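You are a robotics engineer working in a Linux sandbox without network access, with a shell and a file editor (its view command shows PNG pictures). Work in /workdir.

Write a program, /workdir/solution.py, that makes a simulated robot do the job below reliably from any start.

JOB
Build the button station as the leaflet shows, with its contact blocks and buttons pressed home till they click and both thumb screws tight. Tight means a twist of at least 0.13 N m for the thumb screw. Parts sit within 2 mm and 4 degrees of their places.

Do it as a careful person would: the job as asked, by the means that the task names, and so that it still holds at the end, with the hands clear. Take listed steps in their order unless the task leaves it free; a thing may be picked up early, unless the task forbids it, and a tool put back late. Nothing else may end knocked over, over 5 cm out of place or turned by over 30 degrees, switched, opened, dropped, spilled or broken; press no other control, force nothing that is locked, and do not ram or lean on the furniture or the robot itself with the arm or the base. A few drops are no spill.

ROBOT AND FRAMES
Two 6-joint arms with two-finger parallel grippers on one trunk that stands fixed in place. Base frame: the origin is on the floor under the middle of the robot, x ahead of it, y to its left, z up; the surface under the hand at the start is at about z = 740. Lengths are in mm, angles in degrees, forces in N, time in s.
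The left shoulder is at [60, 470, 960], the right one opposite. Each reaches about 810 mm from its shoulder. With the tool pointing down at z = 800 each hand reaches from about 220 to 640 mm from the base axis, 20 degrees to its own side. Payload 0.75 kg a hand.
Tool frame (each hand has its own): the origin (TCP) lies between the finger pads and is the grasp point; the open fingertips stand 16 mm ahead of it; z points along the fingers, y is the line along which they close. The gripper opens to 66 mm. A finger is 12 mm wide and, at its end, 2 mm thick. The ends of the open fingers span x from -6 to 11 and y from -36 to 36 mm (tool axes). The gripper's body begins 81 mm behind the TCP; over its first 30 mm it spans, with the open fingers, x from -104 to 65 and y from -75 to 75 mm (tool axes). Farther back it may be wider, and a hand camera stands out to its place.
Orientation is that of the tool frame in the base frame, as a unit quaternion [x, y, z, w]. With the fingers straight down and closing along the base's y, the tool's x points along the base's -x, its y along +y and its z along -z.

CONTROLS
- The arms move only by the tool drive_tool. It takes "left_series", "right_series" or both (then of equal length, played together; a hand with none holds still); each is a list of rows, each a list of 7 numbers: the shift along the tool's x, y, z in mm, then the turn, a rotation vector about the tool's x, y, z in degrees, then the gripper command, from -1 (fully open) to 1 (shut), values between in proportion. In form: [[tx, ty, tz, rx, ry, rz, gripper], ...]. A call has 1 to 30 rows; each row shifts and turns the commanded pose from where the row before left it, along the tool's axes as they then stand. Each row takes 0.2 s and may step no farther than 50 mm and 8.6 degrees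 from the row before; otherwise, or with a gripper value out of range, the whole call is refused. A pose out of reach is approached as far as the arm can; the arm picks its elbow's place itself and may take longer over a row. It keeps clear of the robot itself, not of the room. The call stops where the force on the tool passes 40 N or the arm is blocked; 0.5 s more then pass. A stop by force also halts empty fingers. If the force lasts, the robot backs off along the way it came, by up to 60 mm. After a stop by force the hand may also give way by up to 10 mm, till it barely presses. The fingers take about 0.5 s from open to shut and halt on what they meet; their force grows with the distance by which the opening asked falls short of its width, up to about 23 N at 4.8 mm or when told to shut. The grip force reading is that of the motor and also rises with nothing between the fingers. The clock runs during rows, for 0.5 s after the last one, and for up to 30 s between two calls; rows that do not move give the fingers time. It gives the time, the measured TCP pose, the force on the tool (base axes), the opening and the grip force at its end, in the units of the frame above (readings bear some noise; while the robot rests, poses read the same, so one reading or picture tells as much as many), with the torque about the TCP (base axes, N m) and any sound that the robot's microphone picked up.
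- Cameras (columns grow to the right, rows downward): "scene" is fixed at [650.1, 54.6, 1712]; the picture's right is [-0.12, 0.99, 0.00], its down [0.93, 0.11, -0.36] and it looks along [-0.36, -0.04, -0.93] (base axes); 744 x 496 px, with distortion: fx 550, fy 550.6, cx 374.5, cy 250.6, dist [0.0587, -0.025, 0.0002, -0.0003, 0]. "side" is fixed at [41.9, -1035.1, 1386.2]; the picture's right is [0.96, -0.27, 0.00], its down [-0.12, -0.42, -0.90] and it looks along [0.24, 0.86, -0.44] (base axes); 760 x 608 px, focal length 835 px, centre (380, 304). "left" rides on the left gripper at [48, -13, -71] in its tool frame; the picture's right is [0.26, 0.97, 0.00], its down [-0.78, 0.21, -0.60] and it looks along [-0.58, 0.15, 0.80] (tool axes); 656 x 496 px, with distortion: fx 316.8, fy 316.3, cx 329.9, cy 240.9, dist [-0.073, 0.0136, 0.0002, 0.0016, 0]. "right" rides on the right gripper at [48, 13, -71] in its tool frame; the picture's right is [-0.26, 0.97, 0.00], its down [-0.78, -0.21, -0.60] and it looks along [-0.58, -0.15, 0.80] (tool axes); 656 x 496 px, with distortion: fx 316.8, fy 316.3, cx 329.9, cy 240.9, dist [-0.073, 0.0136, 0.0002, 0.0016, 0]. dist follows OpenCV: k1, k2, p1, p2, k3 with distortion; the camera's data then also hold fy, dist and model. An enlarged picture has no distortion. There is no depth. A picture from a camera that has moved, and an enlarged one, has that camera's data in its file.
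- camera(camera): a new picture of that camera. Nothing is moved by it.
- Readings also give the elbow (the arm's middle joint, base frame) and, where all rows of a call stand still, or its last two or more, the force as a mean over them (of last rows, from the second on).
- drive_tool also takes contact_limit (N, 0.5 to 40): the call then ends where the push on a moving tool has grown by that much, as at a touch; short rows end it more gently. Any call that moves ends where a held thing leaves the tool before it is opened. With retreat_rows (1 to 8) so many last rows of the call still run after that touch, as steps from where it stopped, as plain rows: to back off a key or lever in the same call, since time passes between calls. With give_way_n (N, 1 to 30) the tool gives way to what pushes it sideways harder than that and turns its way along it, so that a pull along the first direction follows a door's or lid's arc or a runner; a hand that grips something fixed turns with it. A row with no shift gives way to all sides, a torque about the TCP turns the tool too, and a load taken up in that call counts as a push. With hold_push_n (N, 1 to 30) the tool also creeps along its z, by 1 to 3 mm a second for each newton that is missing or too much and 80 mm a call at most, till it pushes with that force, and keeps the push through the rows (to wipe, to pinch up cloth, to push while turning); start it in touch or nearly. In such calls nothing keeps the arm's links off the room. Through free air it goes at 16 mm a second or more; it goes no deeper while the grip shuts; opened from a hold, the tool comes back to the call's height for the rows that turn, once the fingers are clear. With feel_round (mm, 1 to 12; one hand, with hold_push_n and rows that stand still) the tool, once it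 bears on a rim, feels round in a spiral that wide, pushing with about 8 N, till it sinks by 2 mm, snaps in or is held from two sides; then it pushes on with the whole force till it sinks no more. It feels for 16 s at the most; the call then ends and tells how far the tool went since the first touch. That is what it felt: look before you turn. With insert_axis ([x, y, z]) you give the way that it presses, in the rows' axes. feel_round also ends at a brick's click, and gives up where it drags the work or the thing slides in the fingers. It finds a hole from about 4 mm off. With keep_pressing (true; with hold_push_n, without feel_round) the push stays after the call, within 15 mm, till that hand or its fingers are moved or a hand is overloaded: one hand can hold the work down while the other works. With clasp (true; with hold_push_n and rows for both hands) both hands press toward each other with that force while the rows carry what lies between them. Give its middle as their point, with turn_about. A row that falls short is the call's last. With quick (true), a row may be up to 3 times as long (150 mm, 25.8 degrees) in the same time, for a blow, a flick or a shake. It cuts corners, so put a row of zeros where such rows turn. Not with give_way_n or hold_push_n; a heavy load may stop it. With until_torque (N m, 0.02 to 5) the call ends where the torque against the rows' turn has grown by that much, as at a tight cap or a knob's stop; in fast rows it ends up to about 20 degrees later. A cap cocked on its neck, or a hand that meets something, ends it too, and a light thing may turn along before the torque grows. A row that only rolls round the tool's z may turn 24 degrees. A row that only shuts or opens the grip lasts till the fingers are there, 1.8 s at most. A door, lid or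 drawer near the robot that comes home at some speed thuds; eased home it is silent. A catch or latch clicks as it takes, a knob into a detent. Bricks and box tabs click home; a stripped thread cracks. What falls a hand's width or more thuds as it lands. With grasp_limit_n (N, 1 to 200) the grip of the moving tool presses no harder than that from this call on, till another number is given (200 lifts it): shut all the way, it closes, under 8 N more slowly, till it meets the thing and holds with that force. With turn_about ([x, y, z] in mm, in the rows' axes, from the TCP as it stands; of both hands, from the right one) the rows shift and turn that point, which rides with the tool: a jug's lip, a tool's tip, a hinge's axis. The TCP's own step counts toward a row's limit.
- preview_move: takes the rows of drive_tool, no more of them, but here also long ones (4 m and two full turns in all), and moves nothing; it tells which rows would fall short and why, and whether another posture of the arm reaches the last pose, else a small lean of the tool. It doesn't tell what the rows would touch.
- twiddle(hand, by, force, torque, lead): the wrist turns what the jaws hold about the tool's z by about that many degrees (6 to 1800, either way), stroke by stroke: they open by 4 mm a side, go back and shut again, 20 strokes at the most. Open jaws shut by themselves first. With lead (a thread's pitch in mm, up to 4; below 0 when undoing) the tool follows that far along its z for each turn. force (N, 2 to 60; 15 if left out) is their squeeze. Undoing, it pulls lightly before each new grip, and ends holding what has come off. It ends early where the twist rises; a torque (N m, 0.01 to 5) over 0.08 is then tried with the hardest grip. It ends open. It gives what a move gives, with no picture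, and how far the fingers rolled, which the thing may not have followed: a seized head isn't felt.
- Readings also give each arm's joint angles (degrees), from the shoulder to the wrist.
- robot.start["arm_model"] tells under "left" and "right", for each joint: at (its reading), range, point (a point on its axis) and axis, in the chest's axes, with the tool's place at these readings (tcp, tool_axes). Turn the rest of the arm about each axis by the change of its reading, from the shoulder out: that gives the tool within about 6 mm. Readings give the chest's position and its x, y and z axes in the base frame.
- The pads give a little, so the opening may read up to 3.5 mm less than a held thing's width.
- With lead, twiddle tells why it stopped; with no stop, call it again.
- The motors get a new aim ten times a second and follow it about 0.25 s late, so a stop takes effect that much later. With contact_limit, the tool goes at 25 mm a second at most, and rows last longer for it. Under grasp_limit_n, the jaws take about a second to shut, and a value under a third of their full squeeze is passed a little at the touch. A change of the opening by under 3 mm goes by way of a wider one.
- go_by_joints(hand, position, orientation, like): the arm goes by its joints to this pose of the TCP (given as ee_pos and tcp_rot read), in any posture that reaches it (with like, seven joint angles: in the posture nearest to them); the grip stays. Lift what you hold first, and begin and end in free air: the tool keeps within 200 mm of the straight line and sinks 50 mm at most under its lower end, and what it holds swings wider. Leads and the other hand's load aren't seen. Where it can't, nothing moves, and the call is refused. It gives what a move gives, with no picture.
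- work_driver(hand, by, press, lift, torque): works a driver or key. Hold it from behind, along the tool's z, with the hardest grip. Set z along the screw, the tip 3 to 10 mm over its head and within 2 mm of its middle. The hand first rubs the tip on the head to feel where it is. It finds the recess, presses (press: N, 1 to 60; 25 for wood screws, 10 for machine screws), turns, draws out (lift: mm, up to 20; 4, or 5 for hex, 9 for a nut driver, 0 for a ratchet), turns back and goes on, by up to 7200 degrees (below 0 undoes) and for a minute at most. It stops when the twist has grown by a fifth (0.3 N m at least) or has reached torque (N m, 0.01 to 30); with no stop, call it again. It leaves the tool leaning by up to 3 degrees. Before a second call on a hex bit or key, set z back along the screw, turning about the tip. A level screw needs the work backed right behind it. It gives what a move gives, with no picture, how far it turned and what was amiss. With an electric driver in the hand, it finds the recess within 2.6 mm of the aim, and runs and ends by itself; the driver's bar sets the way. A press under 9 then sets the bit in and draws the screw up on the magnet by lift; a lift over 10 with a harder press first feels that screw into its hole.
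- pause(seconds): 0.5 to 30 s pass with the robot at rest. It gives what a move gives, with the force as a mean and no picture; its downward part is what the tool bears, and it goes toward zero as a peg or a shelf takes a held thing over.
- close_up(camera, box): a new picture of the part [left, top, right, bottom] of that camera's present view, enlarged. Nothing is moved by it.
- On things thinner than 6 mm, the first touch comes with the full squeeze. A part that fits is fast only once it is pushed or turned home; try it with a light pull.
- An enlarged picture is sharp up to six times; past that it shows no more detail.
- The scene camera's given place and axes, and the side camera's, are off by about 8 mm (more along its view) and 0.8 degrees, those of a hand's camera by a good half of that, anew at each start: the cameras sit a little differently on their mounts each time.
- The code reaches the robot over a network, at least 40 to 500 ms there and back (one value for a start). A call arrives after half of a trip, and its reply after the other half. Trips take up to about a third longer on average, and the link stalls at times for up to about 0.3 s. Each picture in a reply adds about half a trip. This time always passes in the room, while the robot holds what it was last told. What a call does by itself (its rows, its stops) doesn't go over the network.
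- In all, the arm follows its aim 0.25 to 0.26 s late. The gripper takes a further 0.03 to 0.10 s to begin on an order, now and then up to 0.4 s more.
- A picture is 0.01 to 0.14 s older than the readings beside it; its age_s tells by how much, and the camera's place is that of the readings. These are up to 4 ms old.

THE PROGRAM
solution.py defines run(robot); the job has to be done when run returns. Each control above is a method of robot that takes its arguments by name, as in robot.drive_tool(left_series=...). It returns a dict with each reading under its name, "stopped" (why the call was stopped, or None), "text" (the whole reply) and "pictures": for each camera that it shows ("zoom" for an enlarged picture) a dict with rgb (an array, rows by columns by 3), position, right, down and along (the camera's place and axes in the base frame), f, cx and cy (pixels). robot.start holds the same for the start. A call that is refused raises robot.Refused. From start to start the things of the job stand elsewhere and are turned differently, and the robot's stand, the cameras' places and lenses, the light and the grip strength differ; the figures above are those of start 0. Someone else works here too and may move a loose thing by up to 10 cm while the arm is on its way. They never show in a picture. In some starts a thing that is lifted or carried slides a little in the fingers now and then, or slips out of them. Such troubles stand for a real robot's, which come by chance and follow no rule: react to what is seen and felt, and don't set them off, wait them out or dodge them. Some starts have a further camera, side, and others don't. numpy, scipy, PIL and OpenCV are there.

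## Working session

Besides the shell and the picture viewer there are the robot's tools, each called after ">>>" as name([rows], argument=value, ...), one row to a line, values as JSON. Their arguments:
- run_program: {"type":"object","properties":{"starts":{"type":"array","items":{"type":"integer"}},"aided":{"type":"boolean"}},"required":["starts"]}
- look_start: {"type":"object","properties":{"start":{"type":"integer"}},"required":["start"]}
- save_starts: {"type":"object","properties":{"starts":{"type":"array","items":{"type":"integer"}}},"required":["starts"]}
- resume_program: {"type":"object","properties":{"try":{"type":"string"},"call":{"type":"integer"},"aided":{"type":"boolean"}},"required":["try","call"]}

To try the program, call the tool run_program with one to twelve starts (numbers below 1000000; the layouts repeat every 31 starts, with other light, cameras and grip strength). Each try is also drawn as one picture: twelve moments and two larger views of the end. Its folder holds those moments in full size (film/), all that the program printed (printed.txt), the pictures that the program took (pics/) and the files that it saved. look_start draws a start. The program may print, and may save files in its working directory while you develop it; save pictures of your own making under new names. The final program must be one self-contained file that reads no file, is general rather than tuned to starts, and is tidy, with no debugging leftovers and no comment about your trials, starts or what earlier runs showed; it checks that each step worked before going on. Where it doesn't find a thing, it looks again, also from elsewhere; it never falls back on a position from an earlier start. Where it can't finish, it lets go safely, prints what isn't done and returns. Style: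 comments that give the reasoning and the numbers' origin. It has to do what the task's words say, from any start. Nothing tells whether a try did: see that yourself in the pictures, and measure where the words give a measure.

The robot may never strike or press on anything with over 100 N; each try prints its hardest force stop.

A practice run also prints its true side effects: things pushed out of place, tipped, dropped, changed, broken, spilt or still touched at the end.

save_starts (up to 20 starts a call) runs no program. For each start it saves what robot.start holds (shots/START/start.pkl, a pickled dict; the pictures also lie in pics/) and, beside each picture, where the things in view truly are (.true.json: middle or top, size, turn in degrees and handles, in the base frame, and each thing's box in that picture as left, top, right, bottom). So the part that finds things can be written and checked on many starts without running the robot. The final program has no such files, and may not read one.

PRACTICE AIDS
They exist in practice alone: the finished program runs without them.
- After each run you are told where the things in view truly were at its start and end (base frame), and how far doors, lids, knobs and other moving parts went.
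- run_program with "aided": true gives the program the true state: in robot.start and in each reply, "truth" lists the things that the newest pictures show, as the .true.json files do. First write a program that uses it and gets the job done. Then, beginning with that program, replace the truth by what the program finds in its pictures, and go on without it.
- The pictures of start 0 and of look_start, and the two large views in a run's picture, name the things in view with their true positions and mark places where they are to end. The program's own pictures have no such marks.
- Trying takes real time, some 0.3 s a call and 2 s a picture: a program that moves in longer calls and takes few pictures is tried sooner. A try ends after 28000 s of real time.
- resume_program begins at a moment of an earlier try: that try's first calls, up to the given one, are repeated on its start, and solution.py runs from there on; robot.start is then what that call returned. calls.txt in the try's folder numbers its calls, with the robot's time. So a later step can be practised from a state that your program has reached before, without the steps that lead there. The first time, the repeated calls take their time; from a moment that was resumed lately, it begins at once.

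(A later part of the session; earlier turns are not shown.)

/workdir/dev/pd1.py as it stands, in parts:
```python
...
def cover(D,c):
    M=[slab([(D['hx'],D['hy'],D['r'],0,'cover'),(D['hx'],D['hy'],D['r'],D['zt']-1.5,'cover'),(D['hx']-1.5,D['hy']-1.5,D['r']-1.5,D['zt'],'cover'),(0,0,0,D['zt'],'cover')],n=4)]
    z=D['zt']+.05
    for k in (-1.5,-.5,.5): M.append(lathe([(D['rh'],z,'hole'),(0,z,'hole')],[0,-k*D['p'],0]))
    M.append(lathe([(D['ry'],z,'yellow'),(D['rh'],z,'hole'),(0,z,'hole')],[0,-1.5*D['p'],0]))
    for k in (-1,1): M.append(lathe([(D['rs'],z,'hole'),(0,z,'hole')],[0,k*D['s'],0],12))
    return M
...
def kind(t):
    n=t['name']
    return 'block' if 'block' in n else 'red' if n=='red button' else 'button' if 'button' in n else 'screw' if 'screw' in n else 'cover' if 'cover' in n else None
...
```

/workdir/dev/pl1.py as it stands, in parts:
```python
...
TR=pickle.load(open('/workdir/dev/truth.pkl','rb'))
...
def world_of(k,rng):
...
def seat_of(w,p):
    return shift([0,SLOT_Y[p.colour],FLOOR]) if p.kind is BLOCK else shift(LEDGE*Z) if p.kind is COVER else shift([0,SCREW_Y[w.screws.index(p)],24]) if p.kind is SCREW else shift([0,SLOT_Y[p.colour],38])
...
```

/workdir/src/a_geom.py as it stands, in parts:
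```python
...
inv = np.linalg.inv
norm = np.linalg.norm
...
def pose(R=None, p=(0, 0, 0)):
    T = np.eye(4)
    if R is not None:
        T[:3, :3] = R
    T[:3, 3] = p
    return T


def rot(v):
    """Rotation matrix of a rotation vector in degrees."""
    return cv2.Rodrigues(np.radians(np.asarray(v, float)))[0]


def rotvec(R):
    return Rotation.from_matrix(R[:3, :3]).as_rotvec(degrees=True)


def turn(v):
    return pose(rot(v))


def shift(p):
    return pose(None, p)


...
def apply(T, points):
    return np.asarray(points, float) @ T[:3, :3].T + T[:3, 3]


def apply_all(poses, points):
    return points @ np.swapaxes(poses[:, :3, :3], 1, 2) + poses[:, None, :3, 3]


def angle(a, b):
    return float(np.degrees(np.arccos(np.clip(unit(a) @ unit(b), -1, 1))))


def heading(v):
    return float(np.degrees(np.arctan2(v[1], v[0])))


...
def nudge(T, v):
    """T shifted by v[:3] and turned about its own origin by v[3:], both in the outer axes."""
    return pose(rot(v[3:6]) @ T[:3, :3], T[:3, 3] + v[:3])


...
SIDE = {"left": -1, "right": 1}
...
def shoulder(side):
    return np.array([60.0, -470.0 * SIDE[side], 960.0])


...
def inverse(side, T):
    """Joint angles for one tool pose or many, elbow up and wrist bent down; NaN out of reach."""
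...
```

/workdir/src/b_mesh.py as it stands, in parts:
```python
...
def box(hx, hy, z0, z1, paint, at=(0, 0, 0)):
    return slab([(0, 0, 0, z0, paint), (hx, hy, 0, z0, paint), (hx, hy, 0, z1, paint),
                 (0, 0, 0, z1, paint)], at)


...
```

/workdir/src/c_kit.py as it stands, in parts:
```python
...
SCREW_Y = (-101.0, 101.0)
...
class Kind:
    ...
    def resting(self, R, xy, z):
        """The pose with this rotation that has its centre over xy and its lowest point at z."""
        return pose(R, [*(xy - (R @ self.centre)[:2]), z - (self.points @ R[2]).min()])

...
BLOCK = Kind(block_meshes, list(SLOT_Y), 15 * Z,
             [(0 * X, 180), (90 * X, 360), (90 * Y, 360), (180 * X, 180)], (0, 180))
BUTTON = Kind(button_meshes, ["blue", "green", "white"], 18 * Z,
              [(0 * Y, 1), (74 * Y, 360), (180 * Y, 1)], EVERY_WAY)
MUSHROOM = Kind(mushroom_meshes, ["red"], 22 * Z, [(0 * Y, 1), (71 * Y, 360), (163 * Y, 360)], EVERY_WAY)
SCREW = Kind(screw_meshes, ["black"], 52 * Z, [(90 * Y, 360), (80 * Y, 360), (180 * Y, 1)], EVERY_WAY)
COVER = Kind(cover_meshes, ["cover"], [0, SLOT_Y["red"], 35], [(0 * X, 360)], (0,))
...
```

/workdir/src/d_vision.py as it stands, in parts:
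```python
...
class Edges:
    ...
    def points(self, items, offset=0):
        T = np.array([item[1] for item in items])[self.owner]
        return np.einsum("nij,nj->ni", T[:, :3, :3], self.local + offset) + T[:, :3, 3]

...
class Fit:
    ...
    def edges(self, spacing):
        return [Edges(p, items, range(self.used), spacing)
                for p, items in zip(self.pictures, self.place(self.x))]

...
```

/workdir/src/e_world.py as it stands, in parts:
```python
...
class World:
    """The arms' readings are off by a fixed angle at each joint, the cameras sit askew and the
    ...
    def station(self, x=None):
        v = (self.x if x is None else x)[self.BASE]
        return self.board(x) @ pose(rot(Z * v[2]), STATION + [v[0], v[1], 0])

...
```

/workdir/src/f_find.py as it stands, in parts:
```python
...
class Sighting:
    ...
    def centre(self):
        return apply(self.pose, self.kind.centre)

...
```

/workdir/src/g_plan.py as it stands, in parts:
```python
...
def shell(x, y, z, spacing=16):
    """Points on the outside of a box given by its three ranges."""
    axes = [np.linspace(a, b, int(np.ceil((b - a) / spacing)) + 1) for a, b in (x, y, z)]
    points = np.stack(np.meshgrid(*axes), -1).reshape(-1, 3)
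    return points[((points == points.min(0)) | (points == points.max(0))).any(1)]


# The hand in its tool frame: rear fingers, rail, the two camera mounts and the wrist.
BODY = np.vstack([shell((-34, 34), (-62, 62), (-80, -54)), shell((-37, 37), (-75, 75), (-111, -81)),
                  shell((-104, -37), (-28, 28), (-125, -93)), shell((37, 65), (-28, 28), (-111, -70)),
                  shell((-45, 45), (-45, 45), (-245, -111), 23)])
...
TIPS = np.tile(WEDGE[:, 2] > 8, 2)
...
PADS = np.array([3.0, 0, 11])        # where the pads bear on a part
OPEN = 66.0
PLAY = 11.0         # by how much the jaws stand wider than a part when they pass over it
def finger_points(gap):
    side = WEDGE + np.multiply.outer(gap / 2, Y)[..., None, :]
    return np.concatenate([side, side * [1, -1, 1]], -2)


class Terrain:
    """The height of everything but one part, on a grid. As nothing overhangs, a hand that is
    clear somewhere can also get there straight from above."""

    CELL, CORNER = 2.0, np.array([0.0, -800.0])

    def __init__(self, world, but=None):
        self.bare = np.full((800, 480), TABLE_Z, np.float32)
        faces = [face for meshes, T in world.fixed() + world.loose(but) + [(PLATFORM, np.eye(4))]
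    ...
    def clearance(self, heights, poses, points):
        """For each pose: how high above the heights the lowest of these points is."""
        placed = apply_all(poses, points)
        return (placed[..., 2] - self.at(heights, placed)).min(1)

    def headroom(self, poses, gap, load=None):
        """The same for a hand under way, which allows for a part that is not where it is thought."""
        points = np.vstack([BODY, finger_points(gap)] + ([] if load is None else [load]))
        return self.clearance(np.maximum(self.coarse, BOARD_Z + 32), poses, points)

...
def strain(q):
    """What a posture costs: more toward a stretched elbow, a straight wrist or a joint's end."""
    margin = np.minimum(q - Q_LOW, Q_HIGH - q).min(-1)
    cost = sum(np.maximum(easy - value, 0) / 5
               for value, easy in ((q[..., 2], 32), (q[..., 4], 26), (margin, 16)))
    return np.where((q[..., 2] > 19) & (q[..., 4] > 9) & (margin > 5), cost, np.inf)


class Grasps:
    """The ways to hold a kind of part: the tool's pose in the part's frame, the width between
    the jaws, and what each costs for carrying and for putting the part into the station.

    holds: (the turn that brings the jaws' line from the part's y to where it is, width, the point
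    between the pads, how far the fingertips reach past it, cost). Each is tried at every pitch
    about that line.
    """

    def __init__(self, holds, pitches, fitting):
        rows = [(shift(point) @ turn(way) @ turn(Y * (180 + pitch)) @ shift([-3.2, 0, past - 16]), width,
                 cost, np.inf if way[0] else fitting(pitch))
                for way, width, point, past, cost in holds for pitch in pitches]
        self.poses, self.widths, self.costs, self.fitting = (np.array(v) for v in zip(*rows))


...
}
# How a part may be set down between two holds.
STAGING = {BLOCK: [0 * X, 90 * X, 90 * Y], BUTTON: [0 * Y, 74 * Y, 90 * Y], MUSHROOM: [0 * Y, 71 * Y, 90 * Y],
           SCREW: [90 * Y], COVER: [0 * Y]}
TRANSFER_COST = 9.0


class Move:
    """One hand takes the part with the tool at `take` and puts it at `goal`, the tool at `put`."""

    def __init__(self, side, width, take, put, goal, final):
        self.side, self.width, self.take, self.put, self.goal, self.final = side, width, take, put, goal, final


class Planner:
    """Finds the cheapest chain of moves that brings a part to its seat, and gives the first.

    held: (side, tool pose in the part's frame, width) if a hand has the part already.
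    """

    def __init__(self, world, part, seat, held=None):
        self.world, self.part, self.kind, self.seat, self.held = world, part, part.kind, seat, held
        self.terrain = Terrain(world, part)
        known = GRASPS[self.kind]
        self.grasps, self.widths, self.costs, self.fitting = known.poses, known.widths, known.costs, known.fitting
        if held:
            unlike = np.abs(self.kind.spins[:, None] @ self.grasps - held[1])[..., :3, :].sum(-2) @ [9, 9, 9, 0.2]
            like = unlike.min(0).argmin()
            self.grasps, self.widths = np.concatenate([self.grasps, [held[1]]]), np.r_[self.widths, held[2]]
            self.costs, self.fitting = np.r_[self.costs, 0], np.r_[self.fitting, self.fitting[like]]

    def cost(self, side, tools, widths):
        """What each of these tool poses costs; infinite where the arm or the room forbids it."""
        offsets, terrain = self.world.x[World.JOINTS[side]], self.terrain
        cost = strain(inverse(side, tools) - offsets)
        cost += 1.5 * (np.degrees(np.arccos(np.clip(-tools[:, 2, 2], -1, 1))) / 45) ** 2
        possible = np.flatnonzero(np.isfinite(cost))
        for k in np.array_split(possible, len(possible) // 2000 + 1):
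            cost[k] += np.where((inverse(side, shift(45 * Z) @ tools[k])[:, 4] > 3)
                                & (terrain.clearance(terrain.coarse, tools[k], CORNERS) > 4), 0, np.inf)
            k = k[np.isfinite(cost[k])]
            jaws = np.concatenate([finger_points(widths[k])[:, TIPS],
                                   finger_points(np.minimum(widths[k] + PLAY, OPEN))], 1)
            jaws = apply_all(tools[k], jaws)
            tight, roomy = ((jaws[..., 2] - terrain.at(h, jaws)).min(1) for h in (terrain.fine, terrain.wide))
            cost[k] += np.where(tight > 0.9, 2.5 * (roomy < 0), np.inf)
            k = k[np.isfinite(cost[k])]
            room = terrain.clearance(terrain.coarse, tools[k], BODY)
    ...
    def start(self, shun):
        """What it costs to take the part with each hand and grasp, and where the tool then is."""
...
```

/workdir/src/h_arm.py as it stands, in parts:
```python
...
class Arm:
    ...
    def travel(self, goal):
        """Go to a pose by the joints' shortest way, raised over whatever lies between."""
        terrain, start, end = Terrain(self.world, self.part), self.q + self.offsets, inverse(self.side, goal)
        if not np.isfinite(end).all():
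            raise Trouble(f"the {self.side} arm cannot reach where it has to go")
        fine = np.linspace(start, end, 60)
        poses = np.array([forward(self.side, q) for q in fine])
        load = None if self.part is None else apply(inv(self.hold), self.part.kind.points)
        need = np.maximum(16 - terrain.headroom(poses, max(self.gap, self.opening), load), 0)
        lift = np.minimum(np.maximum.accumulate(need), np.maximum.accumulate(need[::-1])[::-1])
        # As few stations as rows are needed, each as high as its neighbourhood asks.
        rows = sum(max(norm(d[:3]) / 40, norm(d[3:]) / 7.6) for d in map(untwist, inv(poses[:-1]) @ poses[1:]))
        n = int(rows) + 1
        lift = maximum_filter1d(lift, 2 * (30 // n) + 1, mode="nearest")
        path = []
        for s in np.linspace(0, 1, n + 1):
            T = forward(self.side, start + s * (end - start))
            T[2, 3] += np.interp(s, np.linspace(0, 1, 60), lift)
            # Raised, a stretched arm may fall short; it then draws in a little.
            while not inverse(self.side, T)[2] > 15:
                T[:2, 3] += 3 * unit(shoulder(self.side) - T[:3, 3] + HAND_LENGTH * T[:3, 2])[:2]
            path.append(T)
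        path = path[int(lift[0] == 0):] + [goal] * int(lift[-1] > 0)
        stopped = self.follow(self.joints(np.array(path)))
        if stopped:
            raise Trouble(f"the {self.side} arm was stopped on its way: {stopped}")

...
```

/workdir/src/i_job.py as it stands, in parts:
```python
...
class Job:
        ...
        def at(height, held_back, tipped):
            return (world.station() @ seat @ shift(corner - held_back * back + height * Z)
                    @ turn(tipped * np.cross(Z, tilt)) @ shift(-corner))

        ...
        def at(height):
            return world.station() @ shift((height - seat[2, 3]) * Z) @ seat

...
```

View /workdir/view/a.png

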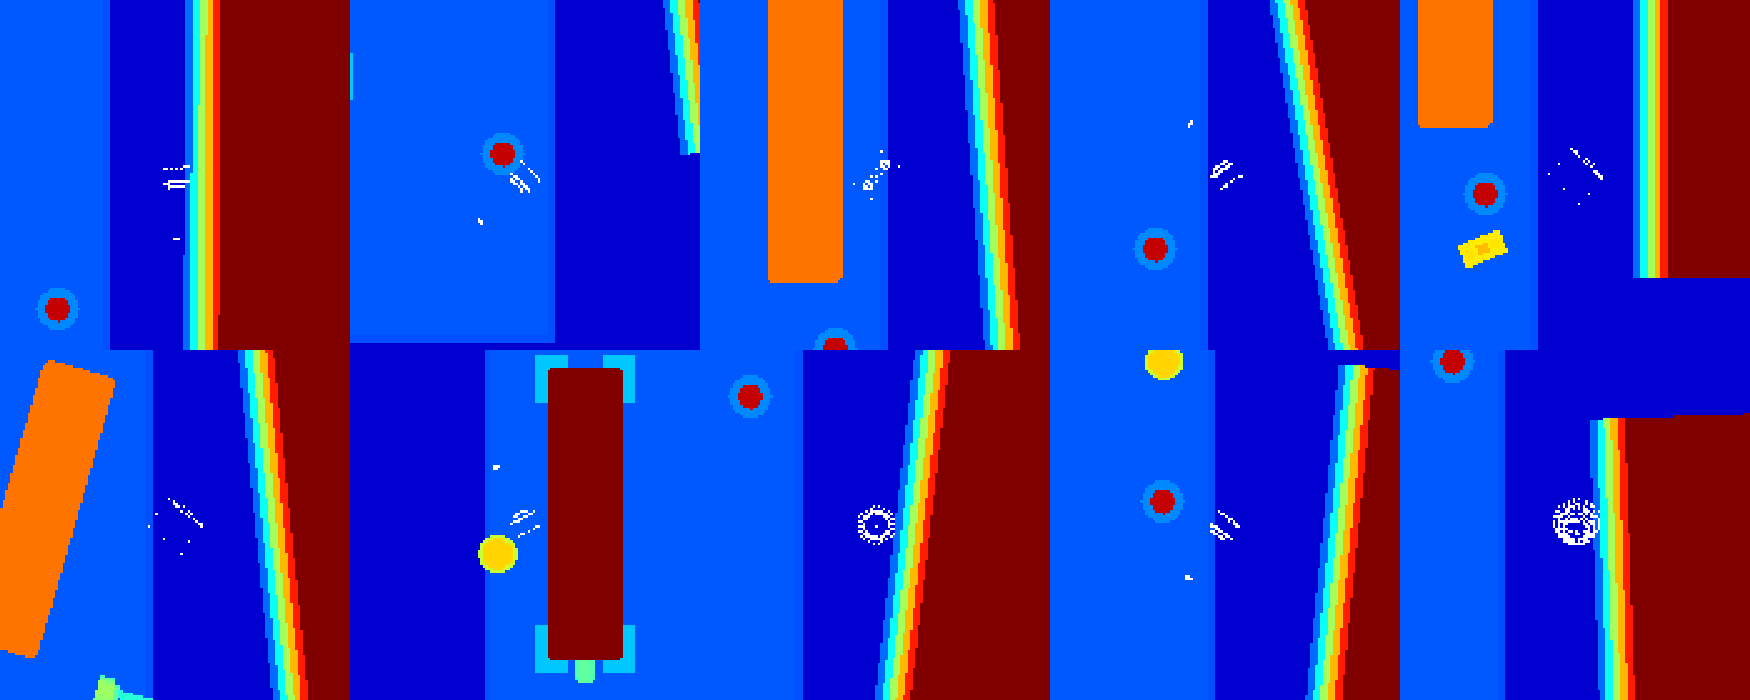

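```bash
cd /workdir; export OMP_NUM_THREADS=1; cat > /tmp/r1.py <<'EOF'
exec(open('/workdir/dev/pl1.py').read().split("if __name__=='__main__':\n  for k")[0])
for k in range(31):
    w=world_of(k,None); o=[]
    for y in SCREW_Y:
        T=w.station()@shift([0,y,76])@turn(180*Y)
        d=[norm((T[:3,3]-shoulder(s))[:2]) for s in SIDE]; s=list(SIDE)[np.argmin(d)]
        o.append((round(min(d)),round(inverse(s,T)[2],0) if np.isfinite(inverse(s,T)[2]) else None))
    print(k,w.x[:2],o)
EOF
python /tmp/r1.py | sed 's/np.float64//g'
```

```text
0 [405. -30.] [(443, (96.0)), (490, (82.0))]
1 [505.  20.] [(547, (60.0)), (520, (72.0))]
2 [505.  70.] [(584, (40.0)), (487, (83.0))]
3 [455. -30.] [(477, (86.0)), (521, (71.0))]
4 [455. -80.] [(442, (96.0)), (560, (54.0))]
5 [455.  20.] [(513, (74.0)), (484, (84.0))]
6 [455.  20.] [(513, (74.0)), (484, (84.0))]
7 [455. -30.] [(477, (86.0)), (521, (71.0))]
8 [455.  20.] [(513, (74.0)), (484, (84.0))]
9 [ 455. -130.] [(412, (104.0)), (554, (57.0))]
10 [455. 120.] [(562, (53.0)), (417, (103.0))]
11 [455. -80.] [(442, (96.0)), (560, (54.0))]
12 [455.  20.] [(513, (74.0)), (484, (84.0))]
13 [505.  70.] [(584, (40.0)), (487, (83.0))]
14 [455.  20.] [(513, (74.0)), (484, (84.0))]
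15 [405.  70.] [(523, (70.0)), (413, (104.0))]
16 [455. -30.] [(477, (86.0)), (521, (71.0))]
17 [455.  20.] [(513, (74.0)), (484, (84.0))]
18 [ 455. -130.] [(412, (104.0)), (554, (57.0))]
19 [455.  70.] [(552, (58.0)), (449, (94.0))]
20 [505.  20.] [(547, (60.0)), (520, (72.0))]
21 [455.  70.] [(552, (58.0)), (449, (94.0))]
22 [455.  70.] [(552, (58.0)), (449, (94.0))]
23 [455. 120.] [(562, (53.0)), (417, (103.0))]
24 [ 455. -130.] [(412, (104.0)), (554, (57.0))]
25 [455. -80.] [(442, (96.0)), (560, (54.0))]
26 [ 455. -180.] [(385, (111.0)), (515, (73.0))]
27 [455. 120.] [(562, (53.0)), (417, (103.0))]
28 [455.  20.] [(513, (74.0)), (484, (84.0))]
29 [455.  20.] [(513, (74.0)), (484, (84.0))]
30 [455. 120.] [(562, (53.0)), (417, (103.0))]
```

```bash
cd /workdir; export OMP_NUM_THREADS=1; cp -r src /tmp/src_bak1; python - <<'EOF'
p='src/g_plan.py'; s=open(p).read()
old=s[s.index("class Grasps:"):s.index("# How a part may be set down")]
new='''def holds(width, point, past, cost, fitting=None, way=0 * Z, pitches=range(-180, 180, 5)):
    """Ways to hold a part, at each pitch about the jaws' line: the tool's pose in the part's frame,
    the width between the jaws, and what it costs for carrying and for putting the part in.

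    point lies between the pads, and the fingertips reach `past` it. way turns the jaws' line from
    the part's y. Without `fitting`, a hold only serves to get the part somewhere better.
    """
    return [(shift(point) @ turn(way) @ turn(Y * (180 + pitch)) @ shift([-PADS[0], 0, past - 16]),
             width, cost, fitting(pitch) if fitting else np.inf) for pitch in pitches]


def upright(pitch):
    """A part that is pressed in with a slanted hand would pivot between the pads."""
    return (pitch / 10) ** 2 if abs(pitch) <= 20 else np.inf


def slanted(pitch):
    """A screw goes in best with its shaft slanting toward the hand's camera, which sees the tip."""
    if not 30 <= abs(pitch) <= 65:
        return np.inf
    return abs(pitch + 48) / 8 if pitch < 0 else 2 + abs(pitch - 55) / 10


def anyhow(pitch):
    return (pitch / 15) ** 2


ENDWISE = dict(way=90 * X, pitches=[0])
GRASPS = {
    BLOCK: (holds(17.8, 20 * Z, 7, 0, upright) + holds(17.8, 15 * Z, 4, 1, upright)
            + holds(34, 15 * Z, 4, 1, upright, 90 * Z) + holds(30.6, 15.3 * Z, 4, 4, way=90 * X)),
    # Held by its bezel, a button goes home with the fingertips still above the cover.
    BUTTON: (holds(28.8, 18.5 * Z, 3, 0, upright) + holds(21.6, 7 * Z, 3, 5)
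             + holds(29, 14.5 * Z, 1, 5, **ENDWISE)),
    MUSHROOM: (holds(35.6, 27 * Z, 4, 0, upright) + holds(21.4, 7 * Z, 3, 5)
               + holds(37, 18.5 * Z, 3, 5, **ENDWISE)),
    SCREW: (holds(19.5, 52 * Z, 4, 0, slanted) + holds(19.5, 52 * Z, 1.5, 2, slanted)
            + [hold for z in (10, 32) for hold in holds(4.4, z * Z, 3, 5, pitches=range(-170, 180, 10))]
            + holds(15.8, 49.9 * Z, -3, 8, **ENDWISE)),
    COVER: [hold for spin in (90, 270) for y in (0, 14, -14, 28, -28)
            for hold in holds(58, [0, y, 24], 6, (y / 12) ** 2, anyhow, spin * Z, range(-35, 36, 5))],
}
'''
s=s.replace(old,new)
s=s.replace('''        known = GRASPS[self.kind]
        self.grasps, self.widths, self.costs, self.fitting = known.poses, known.widths, known.costs, known.fitting
''','''        self.grasps, self.widths, self.costs, self.fitting = map(np.array, zip(*GRASPS[self.kind]))
''')
open(p,'w').write(s)
EOF
cat > dev/pl2.py <<'EOF'
exec(open('/workdir/dev/pl1.py').read().split("if __name__=='__main__':\n  for k")[0])
cases=[(0,601,34),(2,625,259),(4,589,-48),(7,613,83),(11,629,76),(13,667,72),(13,398,80),(15,607,4),(17,607,-130),(26,655,-219)]
for k,x,y in cases:
    w=world_of(k,None); p=min(w.parts,key=lambda p:norm(p.centre[:2]-[x,y]))
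    for o in w.parts[:w.parts.index(p)]: o.pose=None; o.seat=seat_of(w,o)
    def n():
        pl=Planner(w,p,w.station()); c=pl.start(())[0]+pl.costs; g=c.min(0).argmin()
        return int(np.isfinite(c).sum()),round(float(c.min()),1),float(pl.widths[g])
    a=n()
    for o in w.parts:
        if o is not p: o.pose=None
    b=n(); w.leaflet=w.leaflet@shift(6*X)
    print(k,p.name,p.centre.round(),round(angle(p.pose[:3,2],Z)),a,b,n())
EOF
python dev/pl2.py
```

```text
0 first thumb screw [601.  34. 750.] 90 (5, 23.8, 4.4) (5, 23.8, 4.4) (11, 14.2, 4.4)
2 second thumb screw [625. 259. 759.] 90 (26, 5.1, 4.4) (26, 5.1, 4.4) (26, 5.1, 4.4)
4 blue contact block [589. -48. 764.] 0 (0, inf, 17.8) (18, 2.8, 34.0) (18, 2.8, 34.0)
7 second thumb screw [613.  83. 750.] 92 (0, inf, 19.5) (0, inf, 19.5) (0, inf, 19.5)
11 blue contact block [629.  76. 748.] 90 (0, inf, 17.8) (0, inf, 17.8) (0, inf, 17.8)
13 white contact block [667.  72. 748.] 90 (0, inf, 17.8) (0, inf, 17.8) (0, inf, 17.8)
13 first thumb screw [398.  80. 759.] 90 (52, 5.3, 4.4) (71, 5.3, 4.4) (71, 5.3, 4.4)
15 blue button [607.   4. 751.] 180 (3, 11.9, 21.6) (3, 11.9, 21.6) (4, 9.4, 21.6)
17 second thumb screw [ 607. -130.  750.] 94 (1, 27.7, 15.8) (1, 27.7, 15.8) (1, 27.7, 15.8)
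26 red button [ 655. -219.  752.] 163 (19, 7.3, 21.4) (19, 7.3, 21.4) (19, 7.3, 21.4)
```

```bash
cd /workdir; export OMP_NUM_THREADS=1; python - <<'EOF'
p='src/g_plan.py'; s=open(p).read()
old=s[s.index("ENDWISE = dict"):s.index("# How a part may be set down")]
new='''def makeshifts(*kinds):
    """Holds for a part in a tight corner, each as (width, point, way, depths, pitches)."""
    return [hold for width, z, way, depths, step in kinds for k, past in enumerate(depths)
            for hold in holds(width, z * Z, past, 6 + 3 * k, None, way, range(-180, 180, step))]


GRASPS = {
    # Across the width, the length or the height; or by opposite edges.
    BLOCK: (holds(17.8, 20 * Z, 7, 0, upright) + holds(17.8, 15 * Z, 4, 1, upright)
            + holds(34, 15 * Z, 4, 1, upright, 90 * Z) + holds(30.6, 15.3 * Z, 4, 4, way=90 * X)
            + makeshifts((34, 15, 90 * Z, [-2], 5), (30.6, 15.3, 90 * X, [-2], 5),
                         *((38.4, 15, a * Z, [2], 5) for a in (62.4, -62.4)),
                         *((43.7, 13.8, rotvec(rot(a * Y) @ rot(90 * Z)), [3, -2], 5) for a in (39, -39)))),
    # Held by its bezel, a button goes home with the fingertips still above the cover.
    # Otherwise by the stem, or end to end.
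    BUTTON: (holds(28.8, 18.5 * Z, 3, 0, upright)
             + makeshifts((21.6, 7, 0 * X, [3], 5), (29, 14.5, 90 * X, [1, -4], 360))),
    MUSHROOM: (holds(35.6, 27 * Z, 4, 0, upright)
               + makeshifts((21.4, 7, 0 * X, [3], 5), (37, 18.5, 90 * X, [3, -2], 360))),
    # By the head; otherwise by the shaft, or by the head's faces or opposite rims.
    SCREW: (holds(19.5, 52 * Z, 4, 0, slanted) + holds(19.5, 52 * Z, 1.5, 2, slanted)
            + makeshifts((4.4, 10, 0 * X, [3], 10), (4.4, 32, 0 * X, [3], 10), (15.8, 49.9, 90 * X, [-2.7], 360),
                         (11.8, 51.9, 90 * X, [-6], 360), (22.8, 51.9, 31 * X, [3, 0.5], 10))),
    COVER: [hold for spin in (90, 270) for y in (0, 14, -14, 28, -28)
            for hold in holds(58, [0, y, 24], 6, (y / 12) ** 2, anyhow, spin * Z, range(-35, 36, 5))],
}
'''
s=s.replace(old,new)
open(p,'w').write(s)
EOF
python dev/pl2.py
```

```text
0 first thumb screw [601.  34. 750.] 90 (6, 24.8, 4.4) (6, 24.8, 4.4) (12, 15.2, 4.4)
2 second thumb screw [625. 259. 759.] 90 (35, 6.1, 4.4) (35, 6.1, 4.4) (35, 6.1, 4.4)
4 blue contact block [589. -48. 764.] 0 (6, 23.8, 38.4) (79, 2.8, 34.0) (79, 2.8, 34.0)
7 second thumb screw [613.  83. 750.] 92 (1, 23.4, 11.8) (1, 23.4, 11.8) (1, 23.4, 11.8)
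11 blue contact block [629.  76. 748.] 90 (0, inf, 17.8) (0, inf, 17.8) (0, inf, 17.8)
13 white contact block [667.  72. 748.] 90 (0, inf, 17.8) (1, 34.4, 34.0) (1, 34.4, 34.0)
13 first thumb screw [398.  80. 759.] 90 (53, 6.3, 4.4) (89, 6.3, 4.4) (89, 6.3, 4.4)
15 blue button [607.   4. 751.] 180 (3, 12.9, 21.6) (3, 12.9, 21.6) (4, 10.4, 21.6)
17 second thumb screw [ 607. -130.  750.] 94 (3, 25.1, 11.8) (3, 25.1, 11.8) (3, 25.1, 11.8)
26 red button [ 655. -219.  752.] 163 (19, 8.3, 21.4) (19, 8.3, 21.4) (19, 8.3, 21.4)
```

```bash
cd /workdir; export OMP_NUM_THREADS=1; cat > dev/pl3.py <<'EOF'
exec(open('/workdir/dev/pl1.py').read().split("if __name__=='__main__':\n  for k")[0])
cases=[(7,613,83),(11,629,76),(13,667,72),(17,607,-130),(0,601,34)]
for k,x,y in cases:
    w=world_of(k,None); p=min(w.parts,key=lambda p:norm(p.centre[:2]-[x,y]))
    for o in w.parts:
        if o is not p: o.pose=None
    pl=Planner(w,p,w.station()); t=pl.terrain; rows=[]
    print(k,p.name,p.centre.round(),'x',round(heading(p.pose[:3,0])),'z',round(heading(p.pose[:3,2])),[t for t in TR[k] if norm(np.array(t['centre'][:2])-[x,y])<30][0]['foot_top_z'])
    for yaw in (0,11,-11,22,-22):
        P=nudge(p.pose@shift(p.kind.centre),[0,0,0,0,0,yaw])@shift(-p.kind.centre)
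        tools=(P@p.kind.spins[:,None]@pl.grasps); W=np.broadcast_to(pl.widths,tools.shape[:2]).ravel(); tools=tools.reshape(-1,4,4)
        for side in SIDE:
            q=inverse(side,tools); ok=np.isfinite(strain(q))&(tools[:,2,2]<-.4)&(abs(tools[:,2,1])<.55)
            T=tools[ok]; wd=W[ok]
            if not len(T): continue
            B=apply_all(T,BODY); b=B[...,2]-t.at(t.coarse,B)
            F=np.concatenate([finger_points(wd)[:,TIPS],finger_points(np.minimum(wd+PLAY,OPEN))],1); J=apply_all(T,F); f=J[...,2]-t.at(t.fine,J)
            for i in range(len(T)): rows.append((min(b[i].min()-4,f[i].min()-.9),yaw,side,wd[i],round(angle(T[i,:3,2],-Z)),round(heading(-T[i,:3,2])),round(T[i,2,1],2),b[i].min().round(1),BODY[b[i].argmin()].round(),f[i].min().round(1),F[i,f[i].argmin()].round(),round(q[ok][i,2])))
    rows.sort(key=lambda r:-r[0])
    for r in rows[:7]: print('  ',*r[1:])
EOF
python dev/pl3.py
```

```text
7 second thumb screw [613.  83. 750.] x -125 z 55 [737.0, 764.0]
   -22 left 11.8 30 120 -0.03 6.3 [ 34. -16. -54.] 5.0 [  8. -13.  16.] 45
   11 left 11.8 30 153 -0.03 4.6 [ 34.  31. -54.] 8.9 [  9. -12.  11.] 52
   22 left 11.8 30 164 -0.03 4.1 [ 34.  46. -54.] 12.2 [ 8. 13. 16.] 49
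   -11 left 11.8 30 131 -0.03 4.1 [ 65.   0. -70.] 5.0 [  8. -13.  16.] 50
   0 left 11.8 30 142 -0.03 3.6 [ 65.  14. -70.] 8.8 [  9. -10.  11.] 52
   -22 left 15.8 30 120 -0.03 3.5 [ 34. -16. -54.] 2.2 [  8. -13.  16.] 45
   11 left 15.8 30 153 -0.03 1.9 [ 34.  31. -54.] 6.1 [  9. -14.  11.] 51
11 blue contact block [629.  76. 748.] x 43 z -47 [740.0, 758.0]
   22 left 38.4 43 122 0.46 -1.2 [-34.  31. -54.] -7.7 [ -2. -26.  16.] 56
   22 left 38.4 43 122 -0.46 1.9 [ 34. -31. -54.] -7.9 [ 8. 26. 16.] 53
   0 left 34.0 35 133 -0.0 -4.9 [ 34. -62. -54.] 6.3 [ 10. -29.   6.] 49
   11 left 34.0 35 144 -0.0 -4.9 [ 34. -46. -54.] 7.2 [ 8. 17. 16.] 51
   -11 left 43.7 35 161 -0.0 -4.9 [ 34. -16. -54.] 7.2 [ 8. 22. 16.] 48
   22 left 34.0 35 155 -0.0 -4.9 [ 34. -31. -54.] 7.2 [ 8. 17. 16.] 49
   -22 left 43.7 35 150 -0.0 -4.9 [ 34. -31. -54.] 7.2 [ 8. 22. 16.] 51
13 white contact block [667.  72. 748.] x 40 z -50 [740.0, 758.0]
   -22 left 43.7 50 147 -0.0 9.0 [ 65. -28. -70.] -2.3 [  8. -27.  16.] 54
   -11 left 43.7 55 158 -0.0 -0.4 [ 65.   0. -70.] -0.6 [  9. -26.  11.] 57
   -11 left 43.7 60 158 -0.0 -9.8 [ 65. -28. -70.] -1.4 [  9. -26.  11.] 60
   11 left 34.0 50 141 0.0 -10.7 [-104.  -28.  -93.] -2.0 [-2. 24. 16.] 55
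   22 left 34.0 50 152 0.0 -10.7 [-104.  -28.  -93.] -0.1 [-4. 21. 11.] 55
   -11 left 43.7 55 158 0.0 -24.1 [-104.  -28.  -93.] -1.0 [-4. 22. 11.] 58
   11 left 34.0 60 141 0.0 -37.3 [-104.  -28.  -93.] -2.8 [-2. 24. 16.] 62
17 second thumb screw [ 607. -130.  750.] x 126 z -54 [737.0, 765.0]
   -22 right 11.8 16 -151 -0.07 18.2 [-34.  16. -54.] 7.2 [-2. -8. 16.] 44
   -22 right 15.8 16 -151 -0.07 15.2 [-34.  16. -54.] 4.2 [-2. -8. 16.] 42
   22 right 22.8 17 -174 -0.04 10.5 [-34.  31. -54.] 3.9 [-4. 21. 11.] 40
   22 right 22.8 21 -136 -0.26 5.5 [-34.  16. -54.] 0.9 [-5. 23.  6.] 52
   22 right 22.8 21 -136 -0.26 7.9 [-34.  16. -54.] -0.5 [-4. 21. 11.] 52
   0 right 4.4 16 -129 -0.26 8.9 [ 34.  46. -54.] -1.2 [ 8. 10. 16.] 40
   -22 right 11.8 30 -159 -0.07 1.8 [-34.  16. -54.] 5.3 [-2. -6. 16.] 68
0 first thumb screw [601.  34. 750.] x -91 z -91 [736.0, 764.0]
   -22 left 11.8 45 157 0.0 7.2 [-104.  -28.  -93.] 8.2 [  8. -13.  16.] 62
   22 left 4.4 25 146 -0.26 22.4 [-64.  28. -93.] 3.3 [-2. 10. 16.] 52
   11 left 4.4 25 135 0.26 8.0 [ 34.  62. -54.] 3.2 [  8. -10.  16.] 47
   11 left 4.4 31 171 -0.5 21.9 [-64.  28. -93.] 2.1 [-2. 10. 16.] 53
   22 left 4.4 31 -178 -0.5 19.8 [-77.  28. -93.] 2.1 [-2. 10. 16.] 48
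   -22 left 15.8 45 157 0.0 4.8 [-104.  -28.  -93.] 2.3 [  3. -13.  16.] 62
   22 left 4.4 36 165 -0.5 8.0 [-64.  28. -93.] 1.5 [-2. 10. 16.] 63
```

```bash
cd /workdir; export OMP_NUM_THREADS=1; python - <<'EOF'
p='src/g_plan.py'; s=open(p).read()
old=s[s.index("# The hand in its tool frame"):s.index("class Terrain:")]
new='''# The hand in its tool frame: the fingers' rail, the two camera mounts and the wrist.
BODY = np.vstack([shell((-37, 37), (-75, 75), (-111, -81)), shell((-104, -37), (-28, 28), (-125, -93)),
                  shell((37, 65), (-28, 28), (-111, -70)), shell((-45, 45), (-45, 45), (-245, -111), 23)])
CORNERS = BODY[ConvexHull(BODY).vertices]
# One finger: its wedge, from the tip (s = 0) to 51 mm behind it, and the block behind that.
WEDGE = np.array([[x, y, 16 - 51 * s] for s in (0, 0.1, 0.2, 0.32, 0.45, 0.6, 0.8, 1)
                  for x in np.linspace(-1.8 - 18.2 * s, 8.2 + 10.1 * s, 3 + int(4 * s))
                  for y in (5.1 * s, 1.8 + 22.7 * s)])
TIP, HEEL = WEDGE[WEDGE[:, 2] > 8], shell((-34, 34), (6, 33), (-80, -54), 14)
PLATFORM = [box(90, 640, 0, 833, "black", 90 * X)]
PADS = np.array([3.2, 0, 11])       # where the pads bear on a part
OPEN = 66.0
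PLAY = 11.0         # by how much the jaws stand wider than a part when they pass over it


def both_fingers(points, gap):
    side = points + np.multiply.outer(gap / 2, Y)[..., None, :]
    return np.concatenate([side, side * [1, -1, 1]], -2)


'''
s=s.replace(old,new)
s=s.replace("points = np.vstack([BODY, finger_points(gap)] + ([] if load is None else [load]))","points = np.vstack([BODY, both_fingers(WEDGE, gap), both_fingers(HEEL, gap), *load])")
s=s.replace("def headroom(self, poses, gap, load=None):","def headroom(self, poses, gap, load=()):")
old=s[s.index("class Move:"):]
new='''class Move:
    """One hand takes the part with the tool at `take`, holds it at `grasp` and puts it at `goal`."""

    def __init__(self, side, width, take, grasp, goal, final):
        self.side, self.width, self.take, self.grasp = side, width, take, grasp
        self.goal, self.final = goal, final


class Planner:
    """Finds the cheapest chain of moves that brings a part to its seat, and gives the first.

    holder: the arm that has the part already, if any.
    """

    def __init__(self, world, part, holder=None):
        self.world, self.part, self.kind, self.holder = world, part, part.kind, holder
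        self.terrain = Terrain(world, part)
        rows = GRASPS[self.kind]
        if holder:
            # A hold will do for putting the part in if it is much like one that is known to.
            known = np.array([row[0] for row in rows]) @ shift(PADS)
            unlike = np.abs(self.kind.spins[:, None] @ known - holder.hold @ shift(PADS))
            unlike = (norm(unlike[..., :3, :], axis=-2) @ [12, 12, 12, 1]).min(0)
            fitting = min(row[3] + off for row, off in zip(rows, unlike) if off < 11 or row[3] == np.inf)
            rows = rows + [(holder.hold, holder.gap + 1, 0, fitting)]
        self.grasps, self.widths, self.costs, self.fitting = map(np.array, zip(*rows))

    def cost(self, side, tools, widths):
        """What each of these tool poses costs; infinite where the arm or the room forbids it."""
        offsets, terrain = self.world.x[World.JOINTS[side]], self.terrain
        cost = strain(inverse(side, tools) - offsets)
        cost += 1.5 * (np.degrees(np.arccos(np.clip(-tools[:, 2, 2], -1, 1))) / 45) ** 2
        possible = np.flatnonzero(np.isfinite(cost))
        for k in np.array_split(possible, len(possible) // 2000 + 1):
            cost[k] += np.where((inverse(side, shift(45 * Z) @ tools[k])[:, 4] > 3)
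                                & (terrain.clearance(terrain.coarse, tools[k], CORNERS) > 4), 0, np.inf)
            k = k[np.isfinite(cost[k])]
            gaps = np.minimum(widths + PLAY, OPEN)
            jaws = np.concatenate([both_fingers(TIP, widths[k]), both_fingers(WEDGE, gaps[k])], 1)
            tight, roomy = (terrain.clearance(h, tools[k], jaws) for h in (terrain.fine, terrain.wide))
            # As a last resort a fingertip may graze something, for the arm is soft.
            cost[k] += np.where(tight > -2, 2.5 * (roomy < 0) + 6 * np.maximum(0.9 - tight, 0), np.inf)
            k = k[np.isfinite(cost[k])]
            room = np.minimum(terrain.clearance(terrain.coarse, tools[k], BODY),
                              terrain.clearance(terrain.wide, tools[k], both_fingers(HEEL, gaps[k])))
            cost[k] += np.where(room > 4, np.maximum(20 - room, 0) / 5, np.inf)
        return cost

    def table(self, poses, slant):
        """The least cost for each pose of the part, hand and grasp, and the spin that has it.

        Only tools that point downward come into question, with jaws that slant less than given.
        """
        spun = poses[:, None] @ self.kind.spins
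        up = np.einsum("psi,gij->jpsg", spun[:, :, 2, :3], self.grasps[:, :3, 1:3])
        p, s, g = np.nonzero((up[1] < -0.7 + 0.55 * slant) & (np.abs(up[0]) < slant))
        costs = np.full((len(poses), 2, len(self.grasps), len(self.kind.spins)), np.inf, np.float32)
        for hand, side in enumerate(SIDE):
            costs[p, hand, g, s] = (self.cost(side, spun[p, s] @ self.grasps[g], self.widths[g])
                                    + 8 * np.abs(up[0, p, s, g]))
        return costs.min(3), costs.argmin(3)

    def stages(self, spots):
        """Poses in which the part could lie there clear of everything, and what each costs."""
        kind, terrain = self.kind, self.terrain
        turns = [rot(Z * yaw) @ rot(rest) for rest in STAGING[kind]
                 for yaw in range(0, 1 if kind.round and not rest.any() else 360, 20)]
        low, high = kind.points.min(0), kind.points.max(0)
        poses = np.array([kind.resting(R, spot[:2] + (R @ (kind.centre - (low + high) / 2))[:2], spot[2])
                          for spot, _ in spots for R in turns])
        under = apply_all(poses, shell(*zip(low, high), 8))
        level = np.ptp(np.c_[terrain.at(terrain.fine, under), terrain.at(terrain.bare, under)], axis=1) < 1
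        level &= under[..., 0].min(1) > terrain.table_edge + 15
        # A round part on its side may roll a little.
        rolls = kind.round & (np.abs(poses[:, 2, 2]) < 0.7)
        costs = np.repeat([(50 - room) / 15 for _, room in spots], len(turns)) * (1 + rolls)
        return poses[level], costs[level]

    def takes(self, skews, failed):
        """What it costs to take the part with each hand and grasp, and where the tool then is.

        At the edge of its reach a hand may have to take a part askew; the jaws then turn it.
        """
        kind, centre = self.kind, self.part.pose @ shift(self.kind.centre)
        between = (0, 7.5) if kind.round else (0,)
        poses = np.array([nudge(centre, np.r_[0, 0, 0, v]) @ turn(a * Z) @ shift(-kind.centre)
                          for v in skews for a in between])
        costs, spin = self.table(poses, 0.55)
        costs += np.repeat([v.any() * (TRANSFER_COST + norm(v) / 3) for v in skews], len(between))[:, None, None]
        tools = poses[:, None, None] @ kind.spins[spin] @ self.grasps
        for move in failed:
            hand = list(SIDE).index(move.side)
            costs[:, hand] += 5 * (np.abs(tools[:, hand] - move.take)[..., :3, :3].max((2, 3)) < 0.3)
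        return costs.min(0), np.take_along_axis(tools, costs.argmin(0)[None, ..., None, None], 0)[0]

    def start(self, failed=()):
        if self.holder:
            costs = np.full((2, len(self.grasps)), np.inf)
            costs[list(SIDE).index(self.holder.side), -1] = 0
            return costs, np.tile(self.holder.tool, (*costs.shape, 1, 1))
        costs, tools = self.takes([0 * Z], failed)
        if (costs + self.costs).min() > TRANSFER_COST + 3 and self.kind is not COVER:
            rolls = [0 * X] + [12 * v for v in (X, -X, Y, -Y)] * (self.kind is BLOCK)
            costs, tools = self.takes([yaw * Z + roll for yaw in range(-24, 25, 8) for roll in rolls], failed)
        return costs, tools

    def next_move(self, seat, failed=(), away_from=None):
        """failed: moves that went wrong; the like of them cost more. Gives None if there is no way.

        With away_from, the part is only to be set down anywhere well away from that point.
        """
        first, tools = self.start(failed)
        # Makeshift holds are only for the first move, and the best few of them are enough.
        dear = (first + self.costs).min(0)
        keep = (self.costs < MAKESHIFT_COST) | (np.argsort(np.argsort(dear)) < 24) & np.isfinite(dear)
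        self.grasps, self.widths, self.costs, self.fitting = (
            v[keep] for v in (self.grasps, self.widths, self.costs, self.fitting))
        first, tools = first[:, keep], tools[:, keep]
        again = np.where(self.costs < MAKESHIFT_COST, 0, np.inf)
        if self.holder:
            again[-1] = np.inf
        poses, extra = seat[None], np.zeros(1)
        table, spin = self.table(poses, 0.55)
        table += self.fitting
        if not np.isfinite(first).any():
            return None
        spots, moves = None, 1
        while True:
            # value[i]: the cost of getting from pose i to the seat, which is pose 0.
            value = np.r_[0, np.full(len(poses) - 1, np.inf)]
            for _ in range(4):
                onward = (table + value[:, None, None]).min(0) + self.costs + again
                value[1:] = TRANSFER_COST + extra[1:] + (table[1:] + onward).min((1, 2))
            if away_from is not None:
                near = norm(apply_all(poses, self.kind.points)[..., :2] - away_from[:2], axis=2).min(1)
                value = np.where((near > 30) & (value > 0), value + np.maximum(150 - near, 0) / 3, np.inf)
            total = first + table + value[:, None, None] + self.costs
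            # More places to set it down are tried as long as the best way is a dear one.
            if total.min() < TRANSFER_COST * moves or spots == []:
                break
            spots = self.terrain.spots() if spots is None else spots
            (stages, dear), spots, moves = self.stages(spots[:8]), spots[8:], moves + 1
            more = (stages, dear, *self.table(stages, 0.2))
            poses, extra, table, spin = (np.concatenate(v) for v in zip((poses, extra, table, spin), more))
        if not np.isfinite(total.min()):
            return None
        k, hand, g = np.unravel_index(total.argmin(), total.shape)
        move = Move(list(SIDE)[hand], self.widths[g], tools[hand, g], self.grasps[g],
                    poses[k] @ self.kind.spins[spin[k, hand, g]], k == 0)
        move.total = total.min()
        return move
'''
s=s.replace(old,new)
s=s.replace("TRANSFER_COST = 9.0\n","")
s=s.replace("def holds(width,","TRANSFER_COST, MAKESHIFT_COST = 9.0, 6.0\n\n\ndef holds(width,")
s=s.replace("holds(width, z * Z, past, 6 + 3 * k,","holds(width, z * Z, past, MAKESHIFT_COST + 3 * k,")
s=s.replace('"""Holds for a part in a tight corner, each as (width, point, way, depths, pitches)."""','"""Holds for a part in a tight corner: (width, height on the axis, way, depths, step of pitch)."""')
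open(p,'w').write(s)
p='src/h_arm.py'; s=open(p).read()
s=s.replace("load = None if self.part is None else apply(inv(self.hold), self.part.kind.points)","load = [apply(inv(self.hold), self.part.kind.points)] if self.part else []")
open(p,'w').write(s)
p='dev/pl2.py'; s=open(p).read()
s=s.replace("Planner(w,p,w.station())","Planner(w,p)")
open(p,'w').write(s)
EOF
time python dev/pl2.py
```

```text
0 first thumb screw [601.  34. 750.] 90 (14, 23.1, 11.8) (14, 23.1, 11.8) (17, 15.2, 4.4)
2 second thumb screw [625. 259. 759.] 90 (27, 6.1, 4.4) (27, 6.1, 4.4) (27, 6.1, 4.4)
4 blue contact block [589. -48. 764.] 0 (16, 23.7, 38.4) (30, 2.8, 34.0) (30, 2.8, 34.0)
7 second thumb screw [613.  83. 750.] 92 (2, 22.5, 15.8) (2, 22.5, 15.8) (2, 22.5, 15.8)
11 blue contact block [629.  76. 748.] 90 (9, 25.9, 43.7) (17, 13.4, 43.7) (17, 13.4, 43.7)
13 white contact block [667.  72. 748.] 90 (0, inf, 17.8) (4, 35.1, 34.0) (4, 35.1, 34.0)
13 first thumb screw [398.  80. 759.] 90 (44, 6.1, 4.4) (74, 6.1, 4.4) (74, 6.1, 4.4)
15 blue button [607.   4. 751.] 180 (4, 11.5, 21.6) (4, 11.5, 21.6) (5, 10.4, 21.6)
17 second thumb screw [ 607. -130.  750.] 94 (13, 13.2, 11.8) (13, 13.2, 11.8) (13, 13.2, 11.8)
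26 red button [ 655. -219.  752.] 163 (17, 8.3, 21.4) (17, 8.3, 21.4) (18, 8.3, 21.4)
real	0m7.841s
user	0m6.196s
sys	0m0.677s
```

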